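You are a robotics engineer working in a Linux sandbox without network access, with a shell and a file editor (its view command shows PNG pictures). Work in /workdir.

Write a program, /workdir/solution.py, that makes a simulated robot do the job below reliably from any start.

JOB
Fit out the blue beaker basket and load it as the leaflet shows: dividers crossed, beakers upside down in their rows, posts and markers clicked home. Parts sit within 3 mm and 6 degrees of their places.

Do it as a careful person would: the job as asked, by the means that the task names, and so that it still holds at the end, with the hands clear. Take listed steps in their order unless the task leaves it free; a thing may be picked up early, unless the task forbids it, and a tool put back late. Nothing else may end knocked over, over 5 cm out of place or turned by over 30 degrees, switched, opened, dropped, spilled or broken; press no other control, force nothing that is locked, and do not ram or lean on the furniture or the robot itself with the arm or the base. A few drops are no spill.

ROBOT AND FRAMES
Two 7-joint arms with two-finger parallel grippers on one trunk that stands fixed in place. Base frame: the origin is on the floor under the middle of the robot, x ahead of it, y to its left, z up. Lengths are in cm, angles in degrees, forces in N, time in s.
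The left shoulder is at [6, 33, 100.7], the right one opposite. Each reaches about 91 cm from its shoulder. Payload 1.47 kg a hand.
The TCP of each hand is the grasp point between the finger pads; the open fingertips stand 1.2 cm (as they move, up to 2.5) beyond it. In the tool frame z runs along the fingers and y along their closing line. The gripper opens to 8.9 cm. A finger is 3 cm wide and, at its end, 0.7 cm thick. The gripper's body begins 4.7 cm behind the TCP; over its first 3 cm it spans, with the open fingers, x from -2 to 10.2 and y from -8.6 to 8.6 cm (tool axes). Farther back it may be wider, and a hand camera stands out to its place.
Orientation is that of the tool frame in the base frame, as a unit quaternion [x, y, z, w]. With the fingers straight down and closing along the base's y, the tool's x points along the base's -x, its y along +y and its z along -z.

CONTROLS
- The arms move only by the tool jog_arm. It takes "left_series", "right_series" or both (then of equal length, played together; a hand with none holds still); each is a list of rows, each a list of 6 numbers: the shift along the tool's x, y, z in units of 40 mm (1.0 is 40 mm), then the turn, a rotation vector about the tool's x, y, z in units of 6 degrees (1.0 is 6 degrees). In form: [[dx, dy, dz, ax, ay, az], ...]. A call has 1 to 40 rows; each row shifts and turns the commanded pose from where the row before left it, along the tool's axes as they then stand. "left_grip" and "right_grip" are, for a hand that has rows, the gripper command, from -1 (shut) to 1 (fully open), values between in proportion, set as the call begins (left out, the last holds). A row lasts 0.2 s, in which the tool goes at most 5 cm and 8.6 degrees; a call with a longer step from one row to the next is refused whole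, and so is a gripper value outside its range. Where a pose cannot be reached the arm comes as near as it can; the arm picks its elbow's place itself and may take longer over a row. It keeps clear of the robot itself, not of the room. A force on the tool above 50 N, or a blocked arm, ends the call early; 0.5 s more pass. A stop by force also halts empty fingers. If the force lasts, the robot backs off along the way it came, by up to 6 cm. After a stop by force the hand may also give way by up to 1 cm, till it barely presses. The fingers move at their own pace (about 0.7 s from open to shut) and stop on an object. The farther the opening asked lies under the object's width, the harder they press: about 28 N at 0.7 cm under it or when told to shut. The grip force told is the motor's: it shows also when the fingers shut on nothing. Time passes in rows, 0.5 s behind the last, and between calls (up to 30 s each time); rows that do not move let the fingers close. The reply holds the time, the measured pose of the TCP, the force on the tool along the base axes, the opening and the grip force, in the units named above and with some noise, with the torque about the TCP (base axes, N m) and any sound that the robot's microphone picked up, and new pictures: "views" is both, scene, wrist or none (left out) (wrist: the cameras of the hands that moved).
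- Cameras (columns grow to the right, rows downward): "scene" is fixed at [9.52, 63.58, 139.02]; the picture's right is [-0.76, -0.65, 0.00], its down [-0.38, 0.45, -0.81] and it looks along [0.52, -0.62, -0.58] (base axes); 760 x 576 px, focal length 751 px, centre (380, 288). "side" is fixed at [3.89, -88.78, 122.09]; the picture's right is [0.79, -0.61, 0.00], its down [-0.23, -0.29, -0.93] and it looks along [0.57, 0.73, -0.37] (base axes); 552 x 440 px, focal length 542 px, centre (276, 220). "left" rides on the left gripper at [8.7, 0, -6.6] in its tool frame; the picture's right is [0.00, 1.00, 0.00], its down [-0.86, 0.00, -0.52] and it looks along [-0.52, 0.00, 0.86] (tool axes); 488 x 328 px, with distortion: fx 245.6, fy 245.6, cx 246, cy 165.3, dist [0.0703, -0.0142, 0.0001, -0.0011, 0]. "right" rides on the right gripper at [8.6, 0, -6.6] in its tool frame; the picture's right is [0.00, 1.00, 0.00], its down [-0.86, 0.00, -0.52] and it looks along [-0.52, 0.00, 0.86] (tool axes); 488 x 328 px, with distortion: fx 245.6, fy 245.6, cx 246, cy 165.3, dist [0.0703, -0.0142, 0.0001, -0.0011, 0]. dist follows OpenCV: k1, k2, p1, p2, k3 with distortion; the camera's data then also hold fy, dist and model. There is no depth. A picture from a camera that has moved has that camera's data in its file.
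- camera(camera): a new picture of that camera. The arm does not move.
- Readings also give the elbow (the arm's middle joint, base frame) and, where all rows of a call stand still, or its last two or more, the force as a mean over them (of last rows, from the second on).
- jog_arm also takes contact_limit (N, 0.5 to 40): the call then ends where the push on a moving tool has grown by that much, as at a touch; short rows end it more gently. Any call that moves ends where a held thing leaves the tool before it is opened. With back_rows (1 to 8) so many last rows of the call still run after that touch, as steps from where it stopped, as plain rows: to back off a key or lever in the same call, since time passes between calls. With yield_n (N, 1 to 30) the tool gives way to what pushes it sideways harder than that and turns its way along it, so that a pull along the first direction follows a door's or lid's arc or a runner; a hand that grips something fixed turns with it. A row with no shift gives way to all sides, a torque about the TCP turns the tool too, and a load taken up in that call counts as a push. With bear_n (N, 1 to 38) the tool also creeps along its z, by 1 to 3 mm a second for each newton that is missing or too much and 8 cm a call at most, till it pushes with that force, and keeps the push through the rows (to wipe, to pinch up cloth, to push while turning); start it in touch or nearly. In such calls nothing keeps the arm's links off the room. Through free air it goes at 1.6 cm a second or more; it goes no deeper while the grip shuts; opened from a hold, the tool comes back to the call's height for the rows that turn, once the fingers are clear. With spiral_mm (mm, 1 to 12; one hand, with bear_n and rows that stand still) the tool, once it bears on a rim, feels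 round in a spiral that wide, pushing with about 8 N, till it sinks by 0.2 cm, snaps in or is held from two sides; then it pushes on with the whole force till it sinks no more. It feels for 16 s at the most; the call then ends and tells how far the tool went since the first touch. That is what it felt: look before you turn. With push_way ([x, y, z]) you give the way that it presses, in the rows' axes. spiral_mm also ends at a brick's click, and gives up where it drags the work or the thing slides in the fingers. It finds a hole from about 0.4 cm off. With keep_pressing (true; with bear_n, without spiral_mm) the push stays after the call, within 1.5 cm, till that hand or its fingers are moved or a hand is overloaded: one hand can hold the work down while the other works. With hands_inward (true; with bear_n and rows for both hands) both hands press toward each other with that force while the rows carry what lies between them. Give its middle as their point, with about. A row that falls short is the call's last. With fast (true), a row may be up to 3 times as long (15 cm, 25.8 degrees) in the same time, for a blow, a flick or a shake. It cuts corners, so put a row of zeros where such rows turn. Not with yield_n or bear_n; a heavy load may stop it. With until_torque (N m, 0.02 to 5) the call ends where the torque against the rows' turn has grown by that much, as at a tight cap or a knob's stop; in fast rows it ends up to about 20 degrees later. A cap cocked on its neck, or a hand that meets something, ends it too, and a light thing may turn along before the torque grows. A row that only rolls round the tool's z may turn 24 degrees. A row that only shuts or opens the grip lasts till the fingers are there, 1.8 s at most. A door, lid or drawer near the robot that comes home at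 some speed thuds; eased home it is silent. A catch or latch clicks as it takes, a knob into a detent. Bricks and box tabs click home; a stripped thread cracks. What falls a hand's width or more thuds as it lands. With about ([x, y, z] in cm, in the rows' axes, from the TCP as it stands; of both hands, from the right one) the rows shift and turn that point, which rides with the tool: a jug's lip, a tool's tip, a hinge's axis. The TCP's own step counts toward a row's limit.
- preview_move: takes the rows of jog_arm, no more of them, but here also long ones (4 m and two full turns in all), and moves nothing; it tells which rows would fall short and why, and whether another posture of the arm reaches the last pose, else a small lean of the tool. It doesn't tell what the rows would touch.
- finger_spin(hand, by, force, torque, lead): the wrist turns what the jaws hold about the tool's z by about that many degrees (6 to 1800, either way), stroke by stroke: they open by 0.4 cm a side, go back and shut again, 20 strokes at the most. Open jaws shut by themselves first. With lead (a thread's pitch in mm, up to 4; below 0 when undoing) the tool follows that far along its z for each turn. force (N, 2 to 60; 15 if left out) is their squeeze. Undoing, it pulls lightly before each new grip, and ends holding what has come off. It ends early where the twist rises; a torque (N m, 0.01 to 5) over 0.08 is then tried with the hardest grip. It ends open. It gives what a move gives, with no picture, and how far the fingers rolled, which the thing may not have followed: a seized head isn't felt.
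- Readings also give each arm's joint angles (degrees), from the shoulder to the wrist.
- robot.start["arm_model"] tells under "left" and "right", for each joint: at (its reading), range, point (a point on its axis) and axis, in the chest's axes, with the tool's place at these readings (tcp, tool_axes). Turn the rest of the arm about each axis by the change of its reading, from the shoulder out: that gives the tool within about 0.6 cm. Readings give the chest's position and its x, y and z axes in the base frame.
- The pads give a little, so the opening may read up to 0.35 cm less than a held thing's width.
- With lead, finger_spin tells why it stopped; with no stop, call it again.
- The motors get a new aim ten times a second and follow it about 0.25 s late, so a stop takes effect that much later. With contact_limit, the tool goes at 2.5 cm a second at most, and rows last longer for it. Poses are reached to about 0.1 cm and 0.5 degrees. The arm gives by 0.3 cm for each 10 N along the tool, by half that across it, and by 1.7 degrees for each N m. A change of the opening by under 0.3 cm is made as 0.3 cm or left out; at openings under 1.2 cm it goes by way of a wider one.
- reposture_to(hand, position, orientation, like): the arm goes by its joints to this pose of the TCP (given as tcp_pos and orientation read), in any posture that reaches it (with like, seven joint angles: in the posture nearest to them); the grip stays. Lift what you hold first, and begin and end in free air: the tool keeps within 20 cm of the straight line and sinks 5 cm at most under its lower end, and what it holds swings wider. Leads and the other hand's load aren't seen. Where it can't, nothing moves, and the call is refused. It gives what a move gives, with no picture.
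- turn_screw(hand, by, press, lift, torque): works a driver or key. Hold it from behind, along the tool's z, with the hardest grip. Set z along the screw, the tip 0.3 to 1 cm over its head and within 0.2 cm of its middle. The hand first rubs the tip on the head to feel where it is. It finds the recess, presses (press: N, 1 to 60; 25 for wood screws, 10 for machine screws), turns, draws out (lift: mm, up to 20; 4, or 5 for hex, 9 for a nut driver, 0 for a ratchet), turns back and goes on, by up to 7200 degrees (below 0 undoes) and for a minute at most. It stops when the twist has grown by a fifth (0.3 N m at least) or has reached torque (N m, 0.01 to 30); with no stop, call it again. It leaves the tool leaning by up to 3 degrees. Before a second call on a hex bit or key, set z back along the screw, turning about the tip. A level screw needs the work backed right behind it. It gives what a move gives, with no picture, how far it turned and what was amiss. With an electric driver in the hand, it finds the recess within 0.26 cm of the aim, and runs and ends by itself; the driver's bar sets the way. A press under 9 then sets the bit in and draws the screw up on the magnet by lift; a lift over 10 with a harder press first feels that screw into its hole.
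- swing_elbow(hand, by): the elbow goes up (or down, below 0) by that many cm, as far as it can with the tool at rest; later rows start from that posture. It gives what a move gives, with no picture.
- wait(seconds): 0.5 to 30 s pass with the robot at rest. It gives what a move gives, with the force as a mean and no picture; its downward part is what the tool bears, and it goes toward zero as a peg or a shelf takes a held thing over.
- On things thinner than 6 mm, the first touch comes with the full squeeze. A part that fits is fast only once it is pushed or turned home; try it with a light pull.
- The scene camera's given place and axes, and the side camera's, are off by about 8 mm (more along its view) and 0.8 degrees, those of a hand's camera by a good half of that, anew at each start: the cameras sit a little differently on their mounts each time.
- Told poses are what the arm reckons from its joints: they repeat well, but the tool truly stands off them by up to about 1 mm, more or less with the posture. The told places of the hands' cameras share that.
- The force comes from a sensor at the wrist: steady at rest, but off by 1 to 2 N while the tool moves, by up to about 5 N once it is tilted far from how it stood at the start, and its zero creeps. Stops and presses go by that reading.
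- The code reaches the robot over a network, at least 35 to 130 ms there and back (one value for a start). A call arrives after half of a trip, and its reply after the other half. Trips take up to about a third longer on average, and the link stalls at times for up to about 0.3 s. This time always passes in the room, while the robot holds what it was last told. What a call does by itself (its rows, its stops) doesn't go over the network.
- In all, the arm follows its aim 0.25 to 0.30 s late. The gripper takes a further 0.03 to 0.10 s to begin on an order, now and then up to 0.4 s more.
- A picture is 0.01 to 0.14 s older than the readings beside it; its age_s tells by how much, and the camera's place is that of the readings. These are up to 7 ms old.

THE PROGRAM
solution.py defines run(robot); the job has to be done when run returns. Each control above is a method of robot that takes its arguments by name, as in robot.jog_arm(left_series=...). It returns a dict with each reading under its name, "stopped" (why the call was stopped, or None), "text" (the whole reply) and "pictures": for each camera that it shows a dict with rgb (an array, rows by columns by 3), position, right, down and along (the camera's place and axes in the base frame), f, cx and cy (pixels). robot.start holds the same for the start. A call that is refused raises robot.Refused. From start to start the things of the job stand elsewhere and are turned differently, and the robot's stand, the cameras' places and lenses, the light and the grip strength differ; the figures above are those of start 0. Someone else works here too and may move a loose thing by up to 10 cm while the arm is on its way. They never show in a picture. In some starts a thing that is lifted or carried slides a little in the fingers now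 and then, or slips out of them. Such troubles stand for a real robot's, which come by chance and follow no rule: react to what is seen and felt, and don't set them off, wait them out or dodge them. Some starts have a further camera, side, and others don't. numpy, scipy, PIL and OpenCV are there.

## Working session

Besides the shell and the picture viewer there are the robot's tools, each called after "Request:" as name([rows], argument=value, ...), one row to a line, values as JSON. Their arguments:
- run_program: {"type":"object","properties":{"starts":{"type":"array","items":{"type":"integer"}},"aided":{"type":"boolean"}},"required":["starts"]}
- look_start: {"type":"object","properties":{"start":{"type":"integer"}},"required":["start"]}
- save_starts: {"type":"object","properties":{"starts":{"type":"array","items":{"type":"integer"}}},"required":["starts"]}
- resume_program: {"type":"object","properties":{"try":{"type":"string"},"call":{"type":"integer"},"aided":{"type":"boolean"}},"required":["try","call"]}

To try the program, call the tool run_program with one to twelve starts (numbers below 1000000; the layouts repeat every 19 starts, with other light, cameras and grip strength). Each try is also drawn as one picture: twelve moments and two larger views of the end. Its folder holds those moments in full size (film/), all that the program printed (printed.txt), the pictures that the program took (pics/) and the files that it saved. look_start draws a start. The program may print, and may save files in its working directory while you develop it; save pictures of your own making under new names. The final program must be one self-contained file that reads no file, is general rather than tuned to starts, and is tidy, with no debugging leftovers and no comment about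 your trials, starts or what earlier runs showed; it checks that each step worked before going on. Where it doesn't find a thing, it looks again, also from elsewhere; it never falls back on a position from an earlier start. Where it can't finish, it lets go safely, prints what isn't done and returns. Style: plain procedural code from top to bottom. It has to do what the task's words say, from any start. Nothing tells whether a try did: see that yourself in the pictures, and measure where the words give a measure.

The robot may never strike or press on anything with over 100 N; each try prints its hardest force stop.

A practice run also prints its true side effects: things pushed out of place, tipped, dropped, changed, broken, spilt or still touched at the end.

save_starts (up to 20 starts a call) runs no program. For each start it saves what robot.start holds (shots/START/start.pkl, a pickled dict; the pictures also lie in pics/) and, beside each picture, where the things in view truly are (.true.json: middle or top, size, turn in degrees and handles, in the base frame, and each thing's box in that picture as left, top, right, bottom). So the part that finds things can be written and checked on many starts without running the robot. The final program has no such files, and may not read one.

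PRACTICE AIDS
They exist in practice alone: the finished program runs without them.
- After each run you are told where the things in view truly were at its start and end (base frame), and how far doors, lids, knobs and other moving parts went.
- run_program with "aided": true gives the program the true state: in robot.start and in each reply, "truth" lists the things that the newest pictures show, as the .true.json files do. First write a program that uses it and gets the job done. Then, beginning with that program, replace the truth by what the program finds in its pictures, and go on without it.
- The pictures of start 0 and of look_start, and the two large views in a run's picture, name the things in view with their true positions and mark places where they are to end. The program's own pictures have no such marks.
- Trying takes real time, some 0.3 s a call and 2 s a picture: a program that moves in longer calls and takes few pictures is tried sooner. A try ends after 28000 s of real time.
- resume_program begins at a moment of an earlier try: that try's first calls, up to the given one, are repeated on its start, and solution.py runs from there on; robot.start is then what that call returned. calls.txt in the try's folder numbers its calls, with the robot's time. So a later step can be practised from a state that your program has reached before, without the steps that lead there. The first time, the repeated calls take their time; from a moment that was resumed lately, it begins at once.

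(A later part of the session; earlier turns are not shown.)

```bash
cd /workdir && cat src/a_head.py src/b_move.py
```

```text
"""Fit out the blue beaker basket and load it as its leaflet shows.

Every thing is modelled as a few convex solids. The same solids serve to find a thing (their outline is
fitted to the edges in the hand cameras' pictures) and to keep the hands clear of it. Lengths are in cm,
angles in degrees, and a pose is a 4 x 4 matrix in the robot's base frame.
"""
import functools
import itertools

import cv2
import numpy as np
from scipy.optimize import least_squares
from scipy.spatial import ConvexHull
from scipy.spatial.transform import Rotation

HANDS = ("left", "right")
BEAKERS = ("red beaker", "white beaker", "steel beaker")
DIVIDERS = ("white divider", "yellow divider")
MARKERS = ("orange marker", "green marker")
PARTS = BEAKERS + ("post",) + DIVIDERS[::-1] + MARKERS

# The basket's frame: origin on the table under the middle of the floor grid, studs toward -x.
FLOOR, WALL_TOP, WALL_IN, WALL_OUT = 0.5, 4.52, 12.13, 12.49
GROOVE, CELL, SOCKET, POST_FOOT = 4.0, 8.05, 13.15, 2.0
STUD_X, STUD_Y, TAB_TOP, STUD_TOP = -13.95, 7.0, 3.0, 4.07

HEIGHT = {"red beaker": 9.5, "white beaker": 8.5, "steel beaker": 7.6, "white divider": 5.4,
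          "yellow divider": 5.4, "post": 9.0, "orange marker": 2.2, "green marker": 2.2}
TALLEST = 11.5
GRID_BARS = 24
TABLE_DEPTH, TABLE_LENGTH = 44.0, 102.0

# The arm: from the TCP to the wrist's cross link, that link, and from there to the shoulder when stretched.
HAND_LENGTH, WRIST_LINK, STRETCH = 24.7, 7.6, 64.8
FULL_OPEN = 8.9
MOST_TRIES = 8
NO_WAY, ASKEW = "no clear way within reach", "askew in the fingers"


# ---------------------------------------------------------------- poses

def shift(x=0.0, y=0.0, z=0.0):
    pose = np.eye(4)
    pose[:3, 3] = x, y, z
    return pose


def turn(axis, degrees):
    pose = np.eye(4)
    pose[:3, :3] = Rotation.from_euler(axis, degrees, degrees=True).as_matrix()
    return pose


def nudge(steps):
    """The pose for a shift and a rotation vector, given as six numbers; or many such poses."""
    flat = np.array(steps, float).reshape(-1, 6)
    poses = np.tile(np.eye(4), (len(flat), 1, 1))
    poses[:, :3, :3] = Rotation.from_rotvec(flat[:, 3:], degrees=True).as_matrix()
    poses[:, :3, 3] = flat[:, :3]
    return poses.reshape(np.shape(steps)[:-1] + (4, 4))


def as_step(pose):
    return np.r_[pose[:3, 3], Rotation.from_matrix(pose[:3, :3]).as_rotvec(degrees=True)]


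def inverse(pose):
    return np.linalg.inv(pose)


def apply(pose, points):
    return np.asarray(points) @ pose[:3, :3].T + pose[:3, 3]


def apply_each(poses, points):
    poses = np.asarray(poses)
    return points @ poses[:, :3, :3].transpose(0, 2, 1) + poses[:, None, :3, 3]


def raised(pose, by):
    return shift(z=by) @ pose


def unit(vectors):
    return vectors / (np.linalg.norm(vectors, axis=-1, keepdims=True) + 1e-12)


def heading(pose):
    """The turn of a pose about the vertical, told by its y axis."""
    return np.degrees(np.arctan2(-pose[0, 1], pose[1, 1]))


def lean(pose):
    return np.degrees(np.arccos(np.clip(pose[2, 2], -1, 1)))


def apart(first, second):
    """The angle between some directions and others."""
    return np.degrees(np.arccos(np.clip(np.sum(first * second, -1), -1, 1)))


def pointing(yaw, pitch):
    """Fingers down, closing along y; pitched so that the tips lead and the camera trails; then yawed."""
    return turn("z", yaw) @ turn("y", 180 - pitch)


# ---------------------------------------------------------------- shapes

def solid(corners, spacing=0.4):
    """A convex solid: its face planes, and samples along its edges with the normals of the two faces."""
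    corners = np.asarray(corners, float)
    hull = ConvexHull(corners)
    samples = []
    for face, (triangle, neighbours) in enumerate(zip(hull.simplices, hull.neighbors)):
        for k, other in enumerate(neighbours):
            first, second = hull.equations[face, :3], hull.equations[other, :3]
            if other > face and first @ second < 0.99999:
                a, b = corners[np.delete(triangle, k)]
                length = np.linalg.norm(b - a)
                count = max(1, round(np.linalg.norm((b - a) / spacing)))
                samples += [(a + (i + 0.5) / count * (b - a), (b - a) / length, first, second) for i in range(count)]
    return {"planes": np.unique(hull.equations.round(5), axis=0), "edges": np.array(samples),
            "triangles": corners[hull.simplices], "low": corners.min(0), "high": corners.max(0)}


def box(xs, ys, zs, spacing=0.4):
    return solid(list(itertools.product(xs, ys, zs)), spacing)


def revolved(profile, x=0.0, y=0.0, sides=40, spacing=0.3):
    angles = np.arange(sides) * 2 * np.pi / sides
    return solid([(x + r * np.cos(a), y + r * np.sin(a), z) for r, z in profile for a in angles], spacing)


def basket_shape():
    parts = []
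    for bar in np.arange(-11, 12, 2):
        across, along = (bar - 0.3, bar + 0.3), (-12, 12)
        parts += [box(across, along, (0.08, FLOOR), 2 / 3), box(along, across, (0.08, FLOOR), 2 / 3)]
    for side in (-1, 1):
        across, along = (side * WALL_IN, side * WALL_OUT), (-WALL_OUT, WALL_OUT)
        parts += [box(across, along, (0.1, WALL_TOP)), box(along, across, (0.1, WALL_TOP)),
                  box((-14.97, -WALL_OUT), (side * STUD_Y - 1.1, side * STUD_Y + 1.1), (2.35, TAB_TOP), 0.3),
                  revolved([(0.35, TAB_TOP), (0.35, STUD_TOP)], STUD_X, side * STUD_Y, 8)]
        parts += [revolved([(1.2, 0.1), (1.2, WALL_TOP)], side * SOCKET, y, 24)
                  for y in (-SOCKET, SOCKET)]
    return parts


def divider_shape(slots_up):
    outline = [(12.03, 0), (12.03, 5.0), (11.63, 5.4)]
    return [solid([(side * x, y, z if slots_up else 5.4 - z) for x, z in outline
                   for side in (-1, 1) for y in (-0.15, 0.15)], np.array([0.6, 1.0, 0.15]))]


def prism(section, ys, spacing):
    return solid([(x, y, z) for x, z in section for y in ys], spacing)


# The table's origin is its front left corner, the leaflet's the lower left corner of its page. That of the rack,
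# the tray and the holder lies amid the feet of the parts that wait on them. The wall includes its fittings and,
# left of the table, a door's handle.
LEAFLET_PAGE = [prism(((0, 0), (14.4, 26.7), (14.5, 26.7), (0.1, 0)), (0, -42.4), 1.0)]
SHAPES = {
    "basket": basket_shape(),
    "white divider": divider_shape(True),
    "yellow divider": divider_shape(False),
    "post": [revolved([(0.93, 2.5), (0.93, 8.9), (0.84, 9.0)], sides=24, spacing=0.2),
             revolved([(0.5, 0), (0.67, 0.2), (0.67, 2.5)], sides=24, spacing=0.2)],
    "table": [box((0, TABLE_DEPTH), (-TABLE_LENGTH, 0), (-2.0, 0), 1.5)],
    "wall": [box((TABLE_DEPTH - out, 99), ys, zs, 99) for out, ys, zs in
             ((0.5, (-200, 100), (-99, 36)), (2.5, (-200, 100), (36, 99)), (6, (8, 100), (-99, 99)))],
    "leaflet": [prism(((-0.5, 0), (13.7, 27), (15.6, 27), (1.2, 0)), (0.15, -42.8), 1.0),
                box((0, 18.5), (0, -42.4), (0, 0.2), 1.0)],
    "rack": [box((-7.5, 7.5), (-10, 10), (-0.6, -0.1))]
    + [box((x - 0.55, x + 0.55), (y - 0.6, y + 0.6), (0, 2.0)) for x in (-6, -2, 2, 6) for y in (-8.5, 8.5)],
    "tray": [box((-13.3, 13.3), (-12.3, 12.3), (-0.4, -0.1))]
    + [box((12.9 * side, 13.4 * side), (-12.3, 12.3), (-0.4, 0.8)) for side in (-1, 1)]
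    + [box((-13.3, 13.3), (11.9 * side, 12.4 * side), (-0.4, 0.8)) for side in (-1, 1)],
    "holder": [box((-3, 3), (-15.3, 8.7), (-0.6, -0.1))]
    + [revolved([(1.1, 0), (1.1, 1.8)], 0, y, 12) for y in (-6.3, -2.1, 2.1, 6.3)],
}
for name in BEAKERS:
    SHAPES[name] = [revolved([(3.12, 0), (2.305, HEIGHT[name] - 0.15), (2.18, HEIGHT[name])])]
for name in MARKERS:
    SHAPES[name] = [revolved([(0.93, 0), (0.99, 0.08), (0.99, 2.02), (0.83, 2.2)], sides=24, spacing=0.15)]


def new_thing(kind, pose, shape=None):
    return {"kind": kind, "pose": pose, "shape": shape or SHAPES[kind]}


def without(things, *skip):
    return [thing for thing in things if not any(thing is skipped for skipped in skip)]


def family(kind):
    return kind.split()[-1]


def middle(thing):
    """The middle of a thing, in its own frame."""
    corners = np.array([part[end] for part in thing["shape"] for end in ("low", "high")])
    return (corners.min(0) + corners.max(0)) / 2


def position(thing):
    return apply(thing["pose"], middle(thing))


def upside_down(kind):
    return shift(z=HEIGHT[kind]) @ turn("x", 180)


def fingertips(width):
    """How far the fingertips stand beyond the TCP: the fingers swing forward as they close."""
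    return 1.2 + np.sqrt(5.5 ** 2 - (width / 2 - 0.9) ** 2) - 4.2


@functools.cache
def finger_shape(width):
    tip, pad = fingertips(width), width / 2
    parts = []
    for side in (-1, 1):
        blade = [(1.25, 0, 0), (1.25, 0.7, 0), (1.5, 0, 0.3), (1.5, 0.7, 0.3), (1.5, 0, 4.0), (1.5, 1.1, 4.0)]
        knuckle = [(1.5, 0.2, 4.0), (1.5, 1.6, 3.9), (1.2, 3.1, 5.5), (1.2, 3.2, 6.7), (1.5, 0.5, 5.5)]
        link = [(0.9, 3.2, 5.6), (0.9, 4.2, 7.0), (0.9, 4.0, 9.5), (0.9, 0.8, 7.0)]
        parts += [solid([(k * x, side * (pad + y), tip - z) for x, y, z in corners for k in (-1, 1)])
                  for corners in (blade, knuckle, link)]
    return parts


def palm_shape():
    """The gripper's body, the box on its back, the camera with its bracket, and the wrist."""
    body = [(k * x, side * y, z) for x, y, z in ((2.0, 3.5, -4.7), (3.4, 5.3, -9.0), (3.8, 4.2, -15.0))
            for k in (-1, 1) for side in (-1, 1)]
    mount = shift(8.7, 0, -6.6) @ turn("y", -31)
    camera = apply(mount, list(itertools.product((-1.5, 1.5), (-1.6, 1.6), (-2.2, 0.9))))
    bracket = [(x, y, z + k) for x, z in ((3.0, -11.5), (9.0, -7.8)) for y in (-0.6, 0.6) for k in (-0.6, 0.6)]
    return [solid(body), box((-6.3, -3.0), (-2.2, 2.2), (-12.5, -7.0)), solid(camera), solid(bracket),
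            revolved([(4.6, -15.0), (4.6, -30.0)], sides=12)]


def body_points(thing, count):
    """Some points just under a thing's surface, in its own frame."""
    triangles = np.concatenate([part["triangles"] for part in thing["shape"]])
    chance = np.random.default_rng(0)
    area = np.linalg.norm(np.cross(triangles[:, 1] - triangles[:, 0], triangles[:, 2] - triangles[:, 0]), axis=1)
    chosen = triangles[chance.choice(len(area), count, p=area / area.sum())]
    points = np.einsum("nk,nkj->nj", chance.dirichlet((1, 1, 1), count), chosen)
    return middle(thing) + 0.85 * (points - middle(thing))


def skin(parts, spacing=0.9):
    """Points spread over the surface of some solids, their corners and edges included."""
    points = []
    for a, b, c in np.concatenate([part["triangles"] for part in parts]):
        n = int(np.ceil(max(np.linalg.norm(a - b), np.linalg.norm(b - c), np.linalg.norm(c - a)) / spacing))
        points += [(i * a + j * b + (n - i - j) * c) / n for i in range(n + 1) for j in range(n + 1 - i)]
    points = np.r_[np.concatenate([part["triangles"].reshape(-1, 3) for part in parts]), points]
    return points[np.unique(np.round(points / (0.7 * spacing)), axis=0, return_index=True)[1]]


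PALM = palm_shape()
PALM_SKIN = np.r_[skin(PALM[:4], 1.1), skin(PALM[4:], 2.0)]


@functools.cache
def hand_skin(width):
    return np.r_[skin(finger_shape(width), 0.7), PALM_SKIN]


@functools.cache
def part_skin(kind):
    return skin(SHAPES[kind], 0.6)


def hand_at(pose, width):
    return new_thing("hand", pose, finger_shape(round(width, 1)) + PALM)


def gaps(points, things, far=2.5):
    """For each point, how far it is from the nearest of the things (at most `far`; below 0 inside one)."""
    flat = points.reshape(-1, 3)
    gap = np.full(len(flat), far)
    bounds = flat.min(0, initial=np.inf) - far, flat.max(0, initial=-np.inf) + far
    for thing in things:
        lows, highs = (np.array([part[end] for part in thing["shape"]]) for end in ("low", "high"))
        centre = apply(thing["pose"], (lows.min(0) + highs.max(0)) / 2)
        half = np.abs(thing["pose"][:3, :3]) @ (highs.max(0) - lows.min(0)) / 2
        if (centre + half < bounds[0]).any() or (centre - half > bounds[1]).any():
            continue
        near = np.flatnonzero(flat[:, 2] < centre[2] + half[2] + far)
        for axis in (0, 1):
            near = near[np.abs(flat[near, axis] - centre[axis]) < half[axis] + far]
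        local = (flat[near] - thing["pose"][:3, 3]) @ thing["pose"][:3, :3]
        reached = ((lows - far < local.max(0, initial=-np.inf)) & (highs + far > local.min(0, initial=np.inf))).all(1)
        for part in itertools.compress(thing["shape"], reached):
            close = np.flatnonzero(local[:, 2] < part["high"][2] + far)
            close = close[((local[close] > part["low"] - far) & (local[close] < part["high"] + far)).all(1)]
            if len(close):
                distance = (local[close] @ part["planes"][:, :3].T + part["planes"][:, 3]).max(1)
                gap[near[close]] = np.minimum(gap[near[close]], distance)
    return gap.reshape(points.shape[:-1])


def clearances(poses, points, things, far=2.5):
    """For each pose of a body given by its points, its gap to the things."""
    return gaps(apply_each(poses, points), things, far).min(1)


# ---------------------------------------------------------------- moving the arms

def note(job, reply):
    """Keep a reply's readings and whatever was heard, and let held things follow the hands."""
    job["readings"].update(reply)
    job["heard"] += " " + str(reply.get("heard", ""))
    for hand, thing in job["held"].items():
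        if thing is not None:
            thing["pose"] = tool(job, hand) @ thing["in hand"]
    return reply


def tool(job, hand):
    pose = shift(*job["readings"][hand + "_tcp_pos"])
    pose[:3, :3] = Rotation.from_quat(job["readings"][hand + "_orientation"]).as_matrix()
    return pose


def opening(job, hand):
    return job["readings"][hand + "_width"]


def force(job, hand):
    return np.array(job["readings"][hand + "_ft_force"])


def rows_through(start, poses, step, angle):
    """Rows for jog_arm that lead straight from pose to pose."""
    rows = []
    for goal in poses:
        way = as_step(inverse(start) @ goal)
        count = max(1, int(np.ceil(max(np.linalg.norm(way[:3]) / step, np.linalg.norm(way[3:]) / angle))))
        for k in range(count):
            along = Rotation.from_rotvec(-way[3:] * k / count, degrees=True).apply(way[:3] / count)
            rows.append(np.r_[along / 4, way[3:] / count / 6].tolist())
        start = goal
    return rows


def jog(job, hand, rows, **options):
    return note(job, job["robot"].jog_arm(**{hand + "_series": rows}, **options))


def glide(job, hand, poses, step=3.0, **options):
    """Lead the tool through some poses. Tells why it stopped short, or None."""
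    rows = rows_through(job["aim"][hand], poses, step, 7.0)
    stopped = None
    while rows and not stopped:
        reply = jog(job, hand, rows[:40], **options)
        stopped = reply["stopped"] or ("fell short" if "short" in reply["text"] else None)
        rows = rows[40:]
    job["aim"][hand] = poses[-1]
    miss = as_step(inverse(poses[-1]) @ tool(job, hand))
    off_aim = np.linalg.norm(miss[:3]) > 0.3 or np.linalg.norm(miss[3:]) > 1.2
    if stopped or (off_aim and np.linalg.norm(force(job, hand)) < 4):
        job["aim"][hand] = tool(job, hand)
    return stopped


def set_fingers(job, hand, width):
    jog(job, hand, [[0.0] * 6], **{hand + "_grip": float(np.clip(2 * width / FULL_OPEN - 1, -1, 1))})
    return opening(job, hand)


def in_reach(job, hand, poses):
    """Whether the arm, from its present posture, can follow a path."""
    rows = rows_through(job["aim"][hand], poses, 60.0, 60.0)
    try:
        return "fall short" not in job["robot"].preview_move(**{hand + "_series": rows})["text"]
    except job["robot"].Refused:
        return False


def arm_strain(job, hand, poses):
    """For each pose: how much the arm could still stretch, how far it is from being folded up, the wrist's
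    bearing from the shoulder, and the hand's roll from the stop where its camera faces the shoulder."""
    poses = np.asarray(poses)
    axis = poses[:, :3, 2]
    arm = poses[:, :3, 3] - HAND_LENGTH * axis - job["shoulder"][hand]
    along = (arm * axis).sum(1)
    across = np.linalg.norm(arm - along[:, None] * axis, axis=1)
    span = np.hypot(across - WRIST_LINK, along)
    bearing = np.degrees(np.arctan2(arm[:, 1], arm[:, 0]))
    roll = (np.degrees(np.arctan2(-poses[:, 0, 1], poses[:, 1, 1])) - bearing) % 360
    return STRETCH - span, np.minimum(span - 15, np.hypot(arm[:, 0], arm[:, 1]) - 14), bearing, roll


def arm_cost(job, hand, poses):
    """A penalty for poses near the limits of the arm; infinite beyond them."""
    stretch, fold, _, roll = arm_strain(job, hand, poses)
    to_stop = np.minimum(roll, 360 - roll)
    to_other_arm = np.linalg.norm(np.asarray(poses)[:, :2, 3] - job["shoulder"][other(hand)][:2], axis=1)
    cost = (0.15 * np.maximum(3 - stretch, 0) ** 2 + 0.02 * np.maximum(8 - fold, 0) ** 2
            + 0.004 * np.maximum(25 - to_stop, 0) ** 2 + 0.05 * np.maximum(27 - to_other_arm, 0) ** 2)
    return np.where((stretch < 0.3) | (fold < 0) | (to_stop < 7), np.inf, cost)


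def present_roll(job, hand):
    wrist = job["readings"][hand + "_joint angles"][6]
    guess = 180 + wrist if hand == "left" else 180 - wrist
    roll = arm_strain(job, hand, [job["aim"][hand]])[3][0]
    return roll + 360 * round((guess - roll) / 360)


def keep_over_table(job, hand, path):
    """Draw a path in from the table's front edge, so that what the hand carries would stay on it if it fell."""
    thing, inward = job["held"][hand], job["table"]["pose"][:3, 0]
    insets = (apply_each(path @ thing["in hand"], middle(thing)[None])[:, 0] - job["table"]["pose"][:3, 3]) @ inward
    wanted = min(3.6 + HEIGHT[thing["kind"]] / 2, insets[[0, -1]].max() + 3)
    path[1:-1, :3, 3] += np.outer(np.maximum(wanted - insets, 0), inward)[1:-1]


def keep_within_reach(job, hand, path):
    """Draw a path in toward the shoulder wherever the arm is too short for it."""
    stretch, _, bearing, _ = arm_strain(job, hand, path)
    outward = np.c_[np.cos(np.radians(bearing)), np.sin(np.radians(bearing))]
    path[:, :2, 3] -= np.where(stretch < 0.1, 0.6 - 1.3 * stretch, 0)[:, None] * outward


def slope_is_clear(low, high, points, things):
    """Whether a body has room on the way between two poses, or at least as much as at the lower one."""
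    if np.allclose(low[:2, 3], high[:2, 3]):
        return True
    steps = np.outer(np.linspace(0, 1, 9), np.r_[high[:3, 3] - low[:3, 3], 0, 0, 0])
    room = clearances(nudge(steps) @ low, points, things)
    return room.min() > min(room[0] - 0.05, 1.0)


def routes(job, hand, start, goal, points, things, floor):
    """Ways up, across and down that keep the hand's points clear of the things, the lowest above `floor` and the
    straightest first. The hand rolls the way round that its wrist allows. Each is told by its poses across."""
    _, _, bearing, roll = arm_strain(job, hand, [start, goal])
    spin = roll[1] - present_roll(job, hand) + bearing[1] - bearing[0]
    tilts = [turn("z", -heading(pose)) @ shift(*-pose[:3, 3]) @ pose for pose in (start, goal)]
    tilt = as_step(inverse(tilts[0]) @ tilts[1])
    distance = np.linalg.norm(goal[:2, 3] - start[:2, 3])
    count = int(max(distance / 16, abs(spin) / 50, np.linalg.norm(tilt) / 50)) + 1
    shares = np.linspace(0, 1, 9)
    timings = {0: shares, 2: 1 - (1 - shares) ** 2, 2.1: shares ** 2}
    bow = np.minimum(1, 4 * np.minimum(shares, 1 - shares))
    carrying = job["held"][hand] is not None
    choices = itertools.product(np.arange(0, 24, 1.0), (0, 5, -5, 10, 18), timings)
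    for rise, back, timing in sorted(choices, key=lambda o: o[0] + (1.0 if carrying else 0.5) * abs(o[1]) + o[2]):
        ends = np.array([start[:3, 3], goal[:3, 3]])
        ends[:, 2] = np.maximum(ends[:, 2], floor + rise)
        across = nudge(np.outer(timings[timing], (0, 0, 0, 0, 0, spin))) @ turn("z", heading(start)) @ tilts[0]
        across = across @ nudge(np.outer(timings[timing], tilt))
        across[:, :3, 3] = ends[0] + shares[:, None] * (ends[1] - ends[0]) - np.outer(bow, (back, 0, 0))
        if carrying and distance > 5:
            keep_over_table(job, hand, across)
        keep_within_reach(job, hand, across)
        legs = np.array([as_step(step) for step in inverse(across[:-1]) @ across[1:]])
        between = across[:-1, None] @ nudge(legs[:, None] * np.arange(count)[:, None] / count)
        path = np.r_[between.reshape(-1, 4, 4), across[-1:]]
        stretch, fold = arm_strain(job, hand, path)[:2]
        beyond_reach = min(stretch.min(), fold.min()) < min(0, stretch[0], fold[0])
        if beyond_reach or clearances(path, points[::12], things).min() < 0.2:
            continue
        room, along = clearances(path, points, things), np.linspace(0, 4, len(path))
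        wanted = np.minimum(1.3, np.minimum(room[0] + along, room[-1] + along[::-1]) - 0.05)
        higher = clearances(raised(path[[0, -1]], 1.5), points, things)
        if (room < wanted).any() or (room[[0, -1]] <= np.clip(higher - 0.6, 0.2, 1.2)).any():
            continue
        if slope_is_clear(start, across[0], points, things) and slope_is_clear(goal, across[-1], points, things):
            plain = not back and not timing and distance < 5 and abs(spin) < 25 and np.linalg.norm(tilt) < 25
            yield list(across[::8 if plain else 1])


def load_points(job, hand):
    """The hand's points, with those of what it holds."""
    points = hand_skin(round(opening(job, hand), 1))
    thing = job["held"][hand]
    if thing is not None:
        points = np.r_[points, apply(thing["in hand"], part_skin(thing["kind"]))]
    return points


def obstacles(job, hand):
    """What a hand has to keep clear of."""
    return without(job["things"], job["held"][hand]) + [hand_at(tool(job, other(hand)), opening(job, other(hand)))]


def way_out(job, hand, pose, points, things):
    """Where the hand is close to something, a pose with more room a short straight way off, best of all upward."""
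    room = clearances([pose], points, things)[0]
    if room > 1.3:
        return pose
    angles = np.arange(12) * np.pi / 6
    ways = unit(np.array([(0, 0, 1)] + [(np.cos(angle), np.sin(angle), up) for up in (1, 0) for angle in angles]))
    poses = nudge(np.c_[ways, 0 * ways][:, None] * np.arange(1, 7)[:, None]) @ pose
    rooms = clearances(poses.reshape(-1, 4, 4), points, things, 1.5).reshape(len(ways), -1)
    stretch = arm_strain(job, hand, poses.reshape(-1, 4, 4))[0].reshape(rooms.shape)
    usable = np.minimum.accumulate((rooms > room - 0.05) & (stretch > 0.2), 1)
    rooms = np.maximum.accumulate(np.where(usable, rooms, room), 1)
    best = (rooms.sum(1) + ways[:, 2]).argmax()
    return poses[best, rooms[best].argmax()] if rooms[best].max() > room + 0.2 else pose


def follow(job, hand, legs):
    """Go along the legs of a way through free air. Tells what went wrong, or None."""
    for leg in legs:
        stopped = glide(job, hand, leg)
        if stopped or np.linalg.norm(force(job, hand)) > 15:
            return stopped or "the hand met something"
    return None


def travel(job, hand, goal):
    """Take the hand to a pose by a clear way: above everything if it is empty, and low if it carries something,
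    except for a divider, which can slide far down in the fingers. Tells what went wrong, or None."""
    start, points, things = job["aim"][hand], load_points(job, hand), obstacles(job, hand)
    far = np.linalg.norm(goal[:3, 3] - start[:3, 3]) > 3
    first, last = (way_out(job, hand, pose, points, things) if far else pose for pose in (start, goal))
    floors = [min(first[2, 3], last[2, 3])]
    if job["held"][hand] is None:
        hanging = max(pose[2, 3] - apply(pose, points)[:, 2].min() for pose in (start, goal))
        floors.insert(0, max(floors[0], job["level"] + TALLEST + hanging))
    elif job["held"][hand]["kind"] in DIVIDERS:
        floors.insert(0, max(first[2, 3], last[2, 3]))
    for floor in floors:
        for across in itertools.islice(routes(job, hand, first, last, points, things, floor), 0, 9, 3):
            if in_reach(job, hand, [first, *across, last, goal]):
                legs = zip(([first], across[:1], across[1:], [last], [goal]),
                           (start, first, across[0], across[-1], last))
                return follow(job, hand, [leg for leg, before in legs if not np.allclose(leg[-1], before, atol=0.01)])
    return NO_WAY


def park_pose(job, hand, roll):
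    side = 1 if hand == "left" else -1
    place = job["shoulder"][hand] + (27, 14 * side, 4)
    return shift(*place) @ pointing(np.degrees(np.arctan2(14 * side, 27)) + roll, 0)


def strayed(job, hand):
    """Whether an arm has left its plain posture, elbow up."""
    return abs(job["readings"][hand + "_joint angles"][2]) > 40


def park(job, hand, roll=None):
    """Draw a hand back to its own side. If its arm has strayed or is to have another roll, put that right."""
    present = float(np.clip(present_roll(job, hand), 35, 325))
    goal = park_pose(job, hand, present)
    stuck = np.linalg.norm(goal[:3, 3] - tool(job, hand)[:3, 3]) > 3 and travel(job, hand, goal)
    if not stuck and (roll or strayed(job, hand)):
        roll = roll or present
        goal = park_pose(job, hand, roll)
        like = [-27, -35, 0, 135, 0, 80, roll - 180 if hand == "left" else 180 - roll]
        try:
            note(job, job["robot"].reposture_to(hand=hand, position=goal[:3, 3].tolist(), like=like,
                                                orientation=Rotation.from_matrix(goal[:3, :3]).as_quat().tolist()))
            job["aim"][hand] = tool(job, hand)
        except job["robot"].Refused:
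            pass


def other(hand):
    return HANDS[1 - HANDS.index(hand)]


def go_and_face(job, hand, point, distance, yaw, pitch=0.0):
    """Aim the hand's camera at a point from about that direction. Tells whether it got there."""
    poses, costs = [], []
    for d_yaw, d_pitch, scale in itertools.product(range(-60, 61, 15), range(-20, 31, 10), (1.0, 0.85, 1.2)):
        pose = pointing(yaw + d_yaw, pitch + d_pitch)
        camera = pose @ job["mount"][hand]
        sight = camera[:3, 2] - 0.08 * camera[:3, 1]
        poses.append(shift(*(np.asarray(point) - scale * distance * sight - camera[:3, 3])) @ pose)
        costs.append((d_yaw / 30) ** 2 + (d_pitch / 15) ** 2 + 4 * abs(scale - 1))
    costs = costs + arm_cost(job, hand, poses)
    order = [k for k in np.argsort(costs) if np.isfinite(costs[k])]
    points = load_points(job, hand)
    clear = (k for k in order if clearances([poses[k]], points, obstacles(job, hand))[0] > 2.0)
    return any(travel(job, hand, poses[k]) is None for k in itertools.islice(clear, 6))
```

```bash
cd /workdir && grep -n -i "truth\|open(\|pickle\|import \|imwrite\|debug" solution.py; cmp <(cat src/*.py) solution.py && echo same; cp -r src old/src_final1; cat src/g_work.py
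```

```text
7:import functools
8:import itertools
10:import cv2
11:import numpy as np
12:from scipy.optimize import least_squares
13:from scipy.spatial import ConvexHull
14:from scipy.spatial.transform import Rotation
same


# ---------------------------------------------------------------- taking and placing

def holds(job, hand):
    """Whether the fingers are as far apart as the held part is wide."""
    width = job["held"][hand]["grip"]["width"]
    return max(0.15, width - 0.65) < opening(job, hand) < width + 0.9


def close_on(job, hand, thing, grip):
    """Shut the fingers on a part, which centres itself between them. Tells whether they hold it."""
    miss = as_step(inverse(tool(job, hand)) @ thing["pose"] @ grip["pose"])
    set_fingers(job, hand, 0)
    thing["in hand"], thing["grip"] = nudge(miss * (1, 0, 1, 0, 1, 0)) @ inverse(grip["pose"]), grip
    job["held"][hand] = thing
    return holds(job, hand)


def let_go(job, hand):
    """Open the fingers and draw them back."""
    thing, job["held"][hand] = job["held"][hand], None
    set_fingers(job, hand, thing["grip"]["open"])
    glide(job, hand, [backed(job["aim"][hand], 4.5)], 1.2)


def deepest(job, thing, grip):
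    """The tool's pose for a grip on a fallen part: a little deeper, or else short of an edge beside it that the
    fingers would clamp too."""
    tools = [backed(thing["pose"] @ grip["pose"], back) for back in np.arange(-0.15, 0.5, 0.05)]
    wide, shut = (clearances(tools, points, without(job["things"], thing)) for points in shutting(grip))
    return next(itertools.compress(tools, shut > np.minimum(wide - 0.05, 0.08)), tools[-1])


def take(job, plan):
    """Check that a part is where it was seen, grip it and lift it. Tells what went wrong, or None."""
    hand, thing, grip = plan["hand"], plan["thing"], plan["grip"]
    fallen = "fallen" in thing
    thing["pose"] = thing["came from"] = plan["start"]
    vacate(job, thing)
    watched = thing["kind"] in DIVIDERS and hand == "right" and not fallen
    if not watched:
        park(job, other(hand))
    set_fingers(job, hand, grip["open"])
    job["failed"][hand].append(thing["pose"] @ grip["pose"])
    trouble = travel(job, hand, backed(thing["pose"] @ grip["pose"], APPROACH))
    if trouble or not in_reach(job, hand, [thing["pose"] @ grip["pose"]]):
        return trouble or NO_WAY
    if watched:
        stand_by(job, "left", thing["kind"])
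    before, picture = position(thing), snap(job, hand)
    spread = (0.3, 0.3, 0.06, 1.0, 1.0, 1.0) if fallen else (0.3, 0.3, 0, 0, 0, 1.0 if thing["kind"] in DIVIDERS else 0)
    if showing(thing, [picture], job["things"], 20):
        match = fit(thing, [picture], job["things"], spread, (8, 5, 3, 2))
        if match < (0.25 if fallen else 0.4) or np.linalg.norm(position(thing) - before) > 0.6:
            return "not where it was seen"
    pose = deepest(job, thing, grip) if fallen else thing["pose"] @ grip["pose"]
    touched = glide(job, hand, [backed(pose, 4.0), pose], 0.4, contact_limit=4)
    if touched and np.linalg.norm(tool(job, hand)[:3, 3] - pose[:3, 3]) > (1.0 if fallen else 0.5):
        glide(job, hand, [backed(pose, APPROACH)], 1.2)
        return "the fingers met something"
    if not close_on(job, hand, thing, grip) or opening(job, hand) > 1.04 * grip["width"] + 0.06:
        let_go(job, hand)
        return "the fingers didn't close on it alone"
    glide(job, hand, [raised(job["aim"][hand], 3.0)], 0.6)
    if not holds(job, hand):
        return "lost"
    job["failed"][hand].pop()
    return None


def stand_by(job, hand, kind):
    """Bring a hand to where its camera sees both the basket and a part that hangs over it, a divider from its side."""
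    yaw = 10 if kind == "white divider" else 50
    go_and_face(job, hand, job["basket"]["pose"][:3, 3] + (0, 0, 8), 38, -yaw if hand == "left" else yaw, 20)


def measure_in_hand(job, hand, pictures):
    """Find how a part sits in the fingers, where it may have slid or swung, if the pictures show it well enough."""
    thing, frame = job["held"][hand], tool(job, hand) @ shift(z=1.2)
    frame = frame @ turn("y", np.degrees(np.arctan2(frame[2, 0], frame[2, 2])))
    loosely = (0.3, 0.03, 0.4, 0.3, 4.0 if "fallen" in thing else 1.5, 0.3)
    spread = loosely if "fallen" in thing or len(pictures) > 1 else (0.05, 0.03, 0.2, 0.3, 0.6, 0.3)
    others, tries = without(job["things"], thing), [dict(thing)]
    marks = [fit(tries[0], pictures, others, spread, (10, 6, 3, 2), frame)]
    if marks[0] < (0.62 if thing["kind"] in DIVIDERS else 0.5) and thing["kind"] not in MARKERS:
        slides = itertools.product(np.arange(-2, 2.1, 0.4), np.arange(-2, 3.7, 0.4), range(-45, 46, 3))
        poses = frame @ nudge([(x, 0, z, 0, angle, 0) for x, z, angle in slides]) @ inverse(frame) @ thing["pose"]
        tries.append({**thing, "pose": best_pose(thing, poses, pictures, others, 0.3)})
        marks.append(fit(tries[1], pictures, others, loosely, (6, 4, 3, 2), frame) - 0.2)
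    if max(marks) > 0.25:
        thing["pose"] = tries[np.argmax(marks)]["pose"]
        thing["in hand"] = inverse(tool(job, hand)) @ thing["pose"]


def overhang(marker, picture):
    """The share of a marker's colour that shows outside its outline, on a strip that runs down a picture through it."""
    centre = apply(inverse(picture["pose"]), position(marker))
    strip = apply(picture["pose"], 1.5 * (centre + [(x, y, 0) for x in (-0.4, 0, 0.4) for y in np.arange(-3, 3, 0.05)]))
    coloured = strip[likeness(marker["kind"], colours_at(picture, strip)) > 0.6]
    return (~hidden(coloured, {**picture, "own": []}, [marker])).sum() / (len(coloured) + 1)


def look_before_placing(job, hand, from_both):
    """Measure the basket and the part that hangs over it, with the other hand's camera too if need be.
    Tells what is wrong, or None."""
    thing, pictures = job["held"][hand], [snap(job, hand)]
    found = follow_basket(job, pictures)
    if from_both or not found:
        stand_by(job, other(hand), thing["kind"])
        side, basket = snap(job, other(hand)), dict(job["basket"])
        side["own"].append(hand_at(tool(job, hand), opening(job, hand)))
        pictures.append(side)
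        if not found:
            found = find_basket_again(job, pictures)
        elif fit(basket, [side], without(job["things"], job["basket"]), [0.2] * 6) > 0.5:
            side["pose"] = job["basket"]["pose"] @ inverse(basket["pose"]) @ side["pose"]
    if not (found and holds(job, hand)):
        return "lost" if found else "basket not found"
    measure_in_hand(job, hand, pictures)
    return ASKEW if thing["kind"] in MARKERS and overhang(thing, pictures[0]) > 0.12 else None


def carry(job, hand, pose):
    """Bring the held part to a pose. Tells what went wrong, or None."""
    goal = pose @ inverse(job["held"][hand]["in hand"])
    trouble = travel(job, hand, goal)
    if trouble == NO_WAY and strayed(job, hand):
        park(job, hand)
        trouble = travel(job, hand, goal)
    return trouble if holds(job, hand) else "lost"


def lead(job, hand, pose, step, limit):
    """Lead the held part straight to a pose, or until it touches. Tells why it stopped short, or None."""
    return glide(job, hand, [pose @ inverse(job["held"][hand]["in hand"])], step, contact_limit=limit)


def height_over(job, hand, goal):
    return job["held"][hand]["pose"][2, 3] - goal[2, 3]


def ease_off(job, hand):
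    """Stop pressing down."""
    if np.linalg.norm(force(job, hand)) > 4:
        glide(job, hand, [tool(job, hand)], 0.5)


def seat_beaker(job, hand, goal, attempt):
    """Stand a beaker on the basket's floor; do it over if the arm has come down a little to one side."""
    aim = goal
    for _ in range(3):
        if lead(job, hand, raised(aim, 0.8), 0.5, 4) or not lead(job, hand, raised(aim, -0.7), 0.2, 3):
            break
        miss = position(job["held"][hand])[:2] - goal[:2, 3]
        if np.linalg.norm(miss) < 0.09:
            break
        aim = shift(*-0.7 * miss) @ aim
    return height_over(job, hand, goal) < 0.6


def seat_divider(job, hand, goal, attempt):
    """A white divider has square corners and little play: one corner goes into its groove first and up to the wall."""
    rim, play = WALL_TOP - FLOOR, 0.45 if attempt % 3 else 0.2
    goal = goal @ shift(0, (0, 0, 0.12, -0.12)[attempt % 4])
    if job["held"][hand]["kind"] == "white divider":
        way = np.sign(goal[1, 0] * (goal[0, 3] - job["basket"]["pose"][0, 3]))
        corner = shift(12.03 * way)
        tilt = corner @ turn("y", 3 * way) @ inverse(corner)
        for rise in (rim + 0.8, rim - 0.7):
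            if lead(job, hand, goal @ shift(-play * way, 0, rise) @ tilt, 0.4, 4):
                return False
        lead(job, hand, goal @ shift(play * way, 0, rim - 0.7) @ tilt, 0.1, 4)
        goal = goal @ shift((play - 0.1) * way)
        if lead(job, hand, raised(goal, rim - 0.7), 0.15, 4):
            return False
    if not lead(job, hand, raised(goal, 0.8), 0.3, 7):
        lead(job, hand, raised(goal, -0.5), 0.15, 5)
    return height_over(job, hand, goal) < 0.35


def click_home(job, hand, goal, attempt):
    """Set a post into its socket or a marker onto its stud, feeling for it if need be, and push until it snaps.
    The hand gives way sideways, so as not to drag the basket along."""
    job["heard"], entered = "", 1.8 if job["held"][hand]["kind"] == "post" else 0.9
    lead(job, hand, raised(goal, 0.3), 0.25, 10)
    if height_over(job, hand, goal) > entered and attempt > 1:
        jog(job, hand, [[0.0] * 6] * 3, bear_n=10, spiral_mm=4, push_way=(-tool(job, hand)[2, :3]).tolist())
        job["aim"][hand] = tool(job, hand)
    for _ in range(7):
        going_in = holds(job, hand) and -0.5 < height_over(job, hand, goal) < entered
        if "snap" in job["heard"] or not going_in or force(job, hand)[2] > 28:
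            break
        if glide(job, hand, [shift(*0.035 * force(job, hand)[:2], -0.45) @ job["aim"][hand]], 0.15):
            break
    return "snap" in job["heard"]


def press_home(job, hand, thing):
    """Where the grip is too weak for the snap, let go and, if the part stays standing, push on its top with the
    lowest edge of the shut fingers. Tells whether it snapped."""
    park(job, other(hand))
    let_go(job, hand)
    if fit(thing, [snap(job, hand)], job["things"], (0.1, 0.1, 0.4, 0, 0, 0)) < 0.4:
        return False
    aim = job["aim"][hand]
    edge = apply(aim, (np.clip(-6 * aim[2, 0], -1.2, 1.2), 0, fingertips(0)))
    touching = shift(*(apply(thing["pose"], (0, 0, HEIGHT[thing["kind"]])) - edge)) @ aim
    if not glide(job, hand, [raised(touching, 1.5)], 0.8, contact_limit=4):
        set_fingers(job, hand, 0)
        glide(job, hand, [raised(touching, -2.5)], 0.2, contact_limit=30)
    glide(job, hand, [raised(job["aim"][hand], 4.0)], 1.2)
    return "snap" in job["heard"]


def put(job, hand, place, twist):
    """Take the held part to its place, turned on its axis by `twist`, and seat it. Tells what went wrong, or None."""
    thing = job["held"][hand]
    seat = {"divider": seat_divider, "beaker": seat_beaker}.get(family(thing["kind"]), click_home)
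    hover, trouble = HOVER[family(thing["kind"])], None
    for attempt in range(6):
        above = raised(goal_of(job, place) @ twist, hover)
        if trouble == "not seated":
            glide(job, hand, [above @ inverse(thing["in hand"])], 0.8)
        trouble = carry(job, hand, above)
        if trouble == NO_WAY:
            job["failed"][hand].append(goal_of(job, place) @ twist @ inverse(thing["in hand"]))
        trouble = trouble or look_before_placing(job, hand, thing["kind"] in DIVIDERS or attempt > 1)
        if trouble:
            return trouble
        goal = goal_of(job, place) @ twist
        points = hand_skin(thing["grip"]["width"])
        if clearances([goal @ inverse(thing["in hand"])], points, without(job["things"], thing))[0] < -0.3:
            return ASKEW
        if np.linalg.norm(position(thing)[:2] - goal[:2, 3]) > 1.0 or lean(thing["pose"]) > 6:
            continue
        lead(job, hand, raised(goal, hover - 0.7), 0.4, 4)
        seated = seat(job, hand, goal, attempt)
        sliding = force(job, hand)[2] > 4 and height_over(job, hand, goal) < (0.3 if attempt > 1 else -0.5)
        ease_off(job, hand)
        if not holds(job, hand):
            return "lost"
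        if seated:
            let_go(job, hand)
            return finish(job, hand, thing, place)
        if sliding and seat is click_home:
            thing["pose"], thing["in hand"] = goal, inverse(tool(job, hand)) @ goal
            return finish(job, hand, thing, place) if press_home(job, hand, thing) else "no click"
        trouble = "not seated"
    return trouble or "basket keeps moving"


def finish(job, hand, thing, place):
    """Enter a seated part as being in its place; a beaker only if a picture shows it well within the limits there."""
    thing.pop("fallen", None)
    if thing["kind"] not in BEAKERS:
        thing["pose"], place["thing"] = goal_of(job, place), thing
        return None
    picture = snap(job, hand)
    follow_basket(job, [picture])
    thing["pose"] = shift(*position(thing)[:2], goal_of(job, place)[2, 3])
    if fit(thing, [picture], job["things"], (0.3, 0.3, 0, 0, 0, 0), (6, 4, 2, 2)) < 0.35:
        return "not standing in its cell"
    check_beakers(job)
    return None


def set_down(job, hand, pose):
    """Lower the held part at a pose until it touches, and let it go. Tells what went wrong, or None."""
    thing = job["held"][hand]
    trouble = carry(job, hand, raised(pose, 3.0))
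    if trouble:
        return trouble
    measure_in_hand(job, hand, [snap(job, hand)])
    lead(job, hand, raised(pose, -1.0), 0.2, 3)
    let_go(job, hand)
    if lean(pose) > 1 or np.linalg.norm(thing["pose"][:3, 3] - pose[:3, 3]) > 0.7:
        return "laid down"
    thing["pose"] = shift(*position(thing)[:2], pose[2, 3])
    thing.pop("fallen", None)
    return None


def give_up_hold(job, hand):
    """Free a hand after trouble: put what it holds back where it came from, or else down where it is."""
    thing = job["held"][hand]
    if holds(job, hand):
        glide(job, hand, [raised(job["aim"][hand], 3.0)], 0.8)
        back = raised(thing["came from"], 3.0)
        if np.isinf(tilt_cost(back @ inverse(thing["in hand"]))):
            back = shift(*(apply(back, middle(thing)) - position(thing))[:2]) @ thing["pose"]
        carry(job, hand, back)
    if holds(job, hand):
        drop = apply(thing["pose"], part_skin(thing["kind"]))[:, 2].min() - job["level"]
        lead(job, hand, raised(thing["pose"], -drop - 0.5), 0.3, 3)
    let_go(job, hand)


def hand_over(job, giver, finishing):
    """Pass the held part to the other hand. Tells what went wrong, or None."""
    taker, thing = other(giver), job["held"][giver]
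    held = inverse(thing["in hand"])
    passes = (plan_pass(job, giver, thing, held, thing["grip"]["open"], finishing, twice) for twice in (False, True))
    passed = next(filter(None, passes), None)
    if passed is None:
        return "no way to pass it on"
    grip = passed[1]
    set_fingers(job, taker, grip["open"])
    trouble = "no place to meet"
    for pose in itertools.islice(meetings(job, thing, {giver: held, taker: grip["pose"]}), 0, 40, 8):
        park(job, taker)
        trouble = carry(job, giver, pose) or travel(job, taker, pose @ grip["pose"] @ shift(z=-APPROACH - 1))
        if trouble in (None, "lost"):
            break
    if trouble:
        return trouble
    pictures = [snap(job, hand) for hand in HANDS]
    for picture, hand in zip(pictures, HANDS[::-1]):
        picture["own"].append(hand_at(tool(job, hand), opening(job, hand)))
    if not holds(job, giver):
        return "lost"
    measure_in_hand(job, giver, pictures)
    pose = thing["pose"] @ grip["pose"]
    touched = glide(job, taker, [pose @ shift(z=-5), pose], 0.5, contact_limit=4)
    if touched or not close_on(job, taker, dict(thing), grip):
        job["held"][taker] = None
        set_fingers(job, taker, grip["open"])
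        glide(job, taker, [pose @ shift(z=-APPROACH)], 1.2)
        return "the other hand missed it"
    job["held"][giver] = None
    set_fingers(job, giver, thing["grip"]["open"])
    thing.update(job["held"][taker])
    job["held"][taker] = thing
    glide(job, giver, [job["aim"][giver] @ shift(z=-APPROACH)], 1.2)
    park(job, giver)
    return None if holds(job, taker) else "lost"


def relay(job, plan, place):
    """Pick a part up, pass it between the hands until one can place it, and do so. Tells what went wrong, or None."""
    hand, thing = plan["hand"], plan["thing"]
    trouble = take(job, plan)
    for _ in range(3):
        trouble = trouble or hand_over(job, hand, plan["finishing"])
        if trouble:
            return trouble
        hand, goal = other(hand), goal_of(job, place)
        ends, costs, _ = stances(job, hand, thing, [goal], thing["grip"], without(job["things"], thing))
        if thing["grip"]["placing"] and len(ends):
            return put(job, hand, place, inverse(goal) @ ends[costs.argmin()])
    return "no grip to place it with"


def move(job, plan):
    return take(job, plan) or set_down(job, plan["hand"], plan["end"])


def in_the_way(job, place):
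    """The loose parts that take up room in a place or over it."""
    points = apply(goal_of(job, place), part_skin(place["kind"]))
    points = np.concatenate([points + (0, 0, rise) for rise in (0, 3, 6)])
    return [thing for thing in loose(job) if gaps(points, [thing]).min() < 0.3]


def neighbours(job, thing):
    """The beakers and loose markers that stand close around a part, the nearest first."""
    movable = [near for near in without(job["things"], thing) if near["kind"] in BEAKERS]
    movable += [near for near in without(loose(job), thing) if near["kind"] in MARKERS]
    distances = [gaps(apply(thing["pose"], part_skin(thing["kind"])), [near], 6.0).min() for near in movable]
    return [movable[k] for k in np.argsort(distances) if distances[k] < 5]


def hemmed_in(job):
    """A way to move a marker aside that the hands could no longer get at once the basket is loaded, or None."""
    later = without(job["things"], *[thing for thing in loose(job) if thing["kind"] not in MARKERS])
    later += [new_thing(place["kind"], goal_of(job, place)) for place in job["places"] if place["kind"] not in MARKERS]
    for place in job["places"]:
        for marker in loose(job, place["kind"]) if place["kind"] in MARKERS else ():
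            direct = plan_move(job, [marker], [goal_of(job, place)], later)
            if not direct or direct["cost"] > 6:
                plan = plan_aside(job, marker, goal_of(job, place), later)
                if plan:
                    return plan
    return None


def work_on(job, place):
    """One step toward filling a place. Gives the part that it dealt with, and what went wrong or None."""
    job["stances"] = {}
    blockers, choices, goal = in_the_way(job, place), loose(job, place["kind"]), goal_of(job, place)
    plan = hemmed_in(job) if place is job["places"][0] and place["tries"] < 4 else None
    if plan:
        return plan["thing"], move(job, plan)
    for blocker in blockers:
        if blocker["kind"] != place["kind"] or len(blockers) > 1:
            plan = plan_aside(job, blocker) or plan_laying(job, blocker)
            if plan:
                return blocker, move(job, plan)
    fallen = [thing for thing in choices if "fallen" in thing]
    first = fallen[:1] if place["tries"] < 5 else without(choices, *fallen)
    choices = [thing for thing in blockers if thing["kind"] == place["kind"]][:1] or first or fallen[:1] or choices
    if not choices:
        place["tries"] += 2
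        return None, "not found"
    plan = plan_move(job, choices, [goal], job["things"], ("right",)) if place["kind"] in DIVIDERS else None
    plan = plan or plan_move(job, choices, [goal], job["things"])
    if plan and (plan["cost"] < 7 or "fallen" not in plan["thing"]):
        return plan["thing"], take(job, plan) or put(job, plan["hand"], place, inverse(goal) @ plan["end"])
    return rescue(job, choices[0], place, plan)


def rescue(job, thing, place, direct):
    """One step for a part that no hand can well take straight to its place. Gives the same as work_on."""
    goal = goal_of(job, place)
    plan = plan_aside(job, thing, goal)
    if plan:
        return thing, move(job, plan)
    plan = plan_relay(job, thing, goal) if thing["kind"] not in MARKERS else None
    if plan:
        return thing, relay(job, plan, place)
    if direct:
        return thing, take(job, direct) or put(job, direct["hand"], place, inverse(goal) @ direct["end"])
    plan = plan_laying(job, thing)
    plan = plan or next(filter(None, (plan_aside(job, neighbour) for neighbour in neighbours(job, thing))), None)
    if plan:
        return plan["thing"], move(job, plan)
    place["tries"] += 2
    return thing, "out of reach"


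def recover(job, thing, place):
    """After trouble with a part: free the hands, and find out how things stand."""
    for hand in HANDS:
        if job["held"][hand] is not None:
            give_up_hold(job, hand)
    if thing is not None:
        forget(job, thing)
    look_again(job, job["last seen"].get((thing or place)["kind"], job["centre"]), 20 * (place["tries"] % 3))


def fill_places(job):
    """Work on the first open place until it is filled or has been tried too often, and so on."""
    while True:
        place = next((place for place in job["places"] if place["thing"] is None and place["tries"] < MOST_TRIES), None)
        if place is None:
            return
        while place["thing"] is None and place["tries"] < MOST_TRIES:
            place["tries"] += 1
            try:
                thing, trouble = work_on(job, place)
            except job["robot"].Refused as refusal:
                thing, trouble = None, str(refusal)
            if trouble:
                print(f"{place['kind']}: {trouble}")
            if trouble and (trouble != NO_WAY or any(job["held"].values())):
                recover(job, thing, place)


def run(robot):
    job = {"robot": robot, "readings": dict(robot.start), "heard": "", "balance": {}, "things": [], "places": places(),
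           "held": dict.fromkeys(HANDS), "failed": {hand: [] for hand in HANDS}, "last seen": {},
           "chance": np.random.default_rng(0)}
    job["aim"] = {hand: tool(job, hand) for hand in HANDS}
    job["mount"] = {hand: inverse(tool(job, hand)) @ told_pose(robot.start["pictures"][hand]) for hand in HANDS}
    job["shoulder"] = {hand: np.add(robot.start["chest position"], robot.start["arm_model"][hand]["point"][1])
                       for hand in HANDS}
    if survey(job):
        for _ in range(3):
            fill_places(job)
            pictures = look_about(job, OVERVIEWS)
            follow_basket(job, pictures)
            check_known(job, pictures)
            check_beakers(job)
            if all(place["thing"] is not None or place["tries"] >= MOST_TRIES for place in job["places"]):
                break
    for hand in HANDS:
        park(job, hand)
    undone = [place["kind"] for place in job["places"] if place["thing"] is None]
    print("Not done: " + ", ".join(undone) if undone else "The basket is fitted out and loaded.")
```

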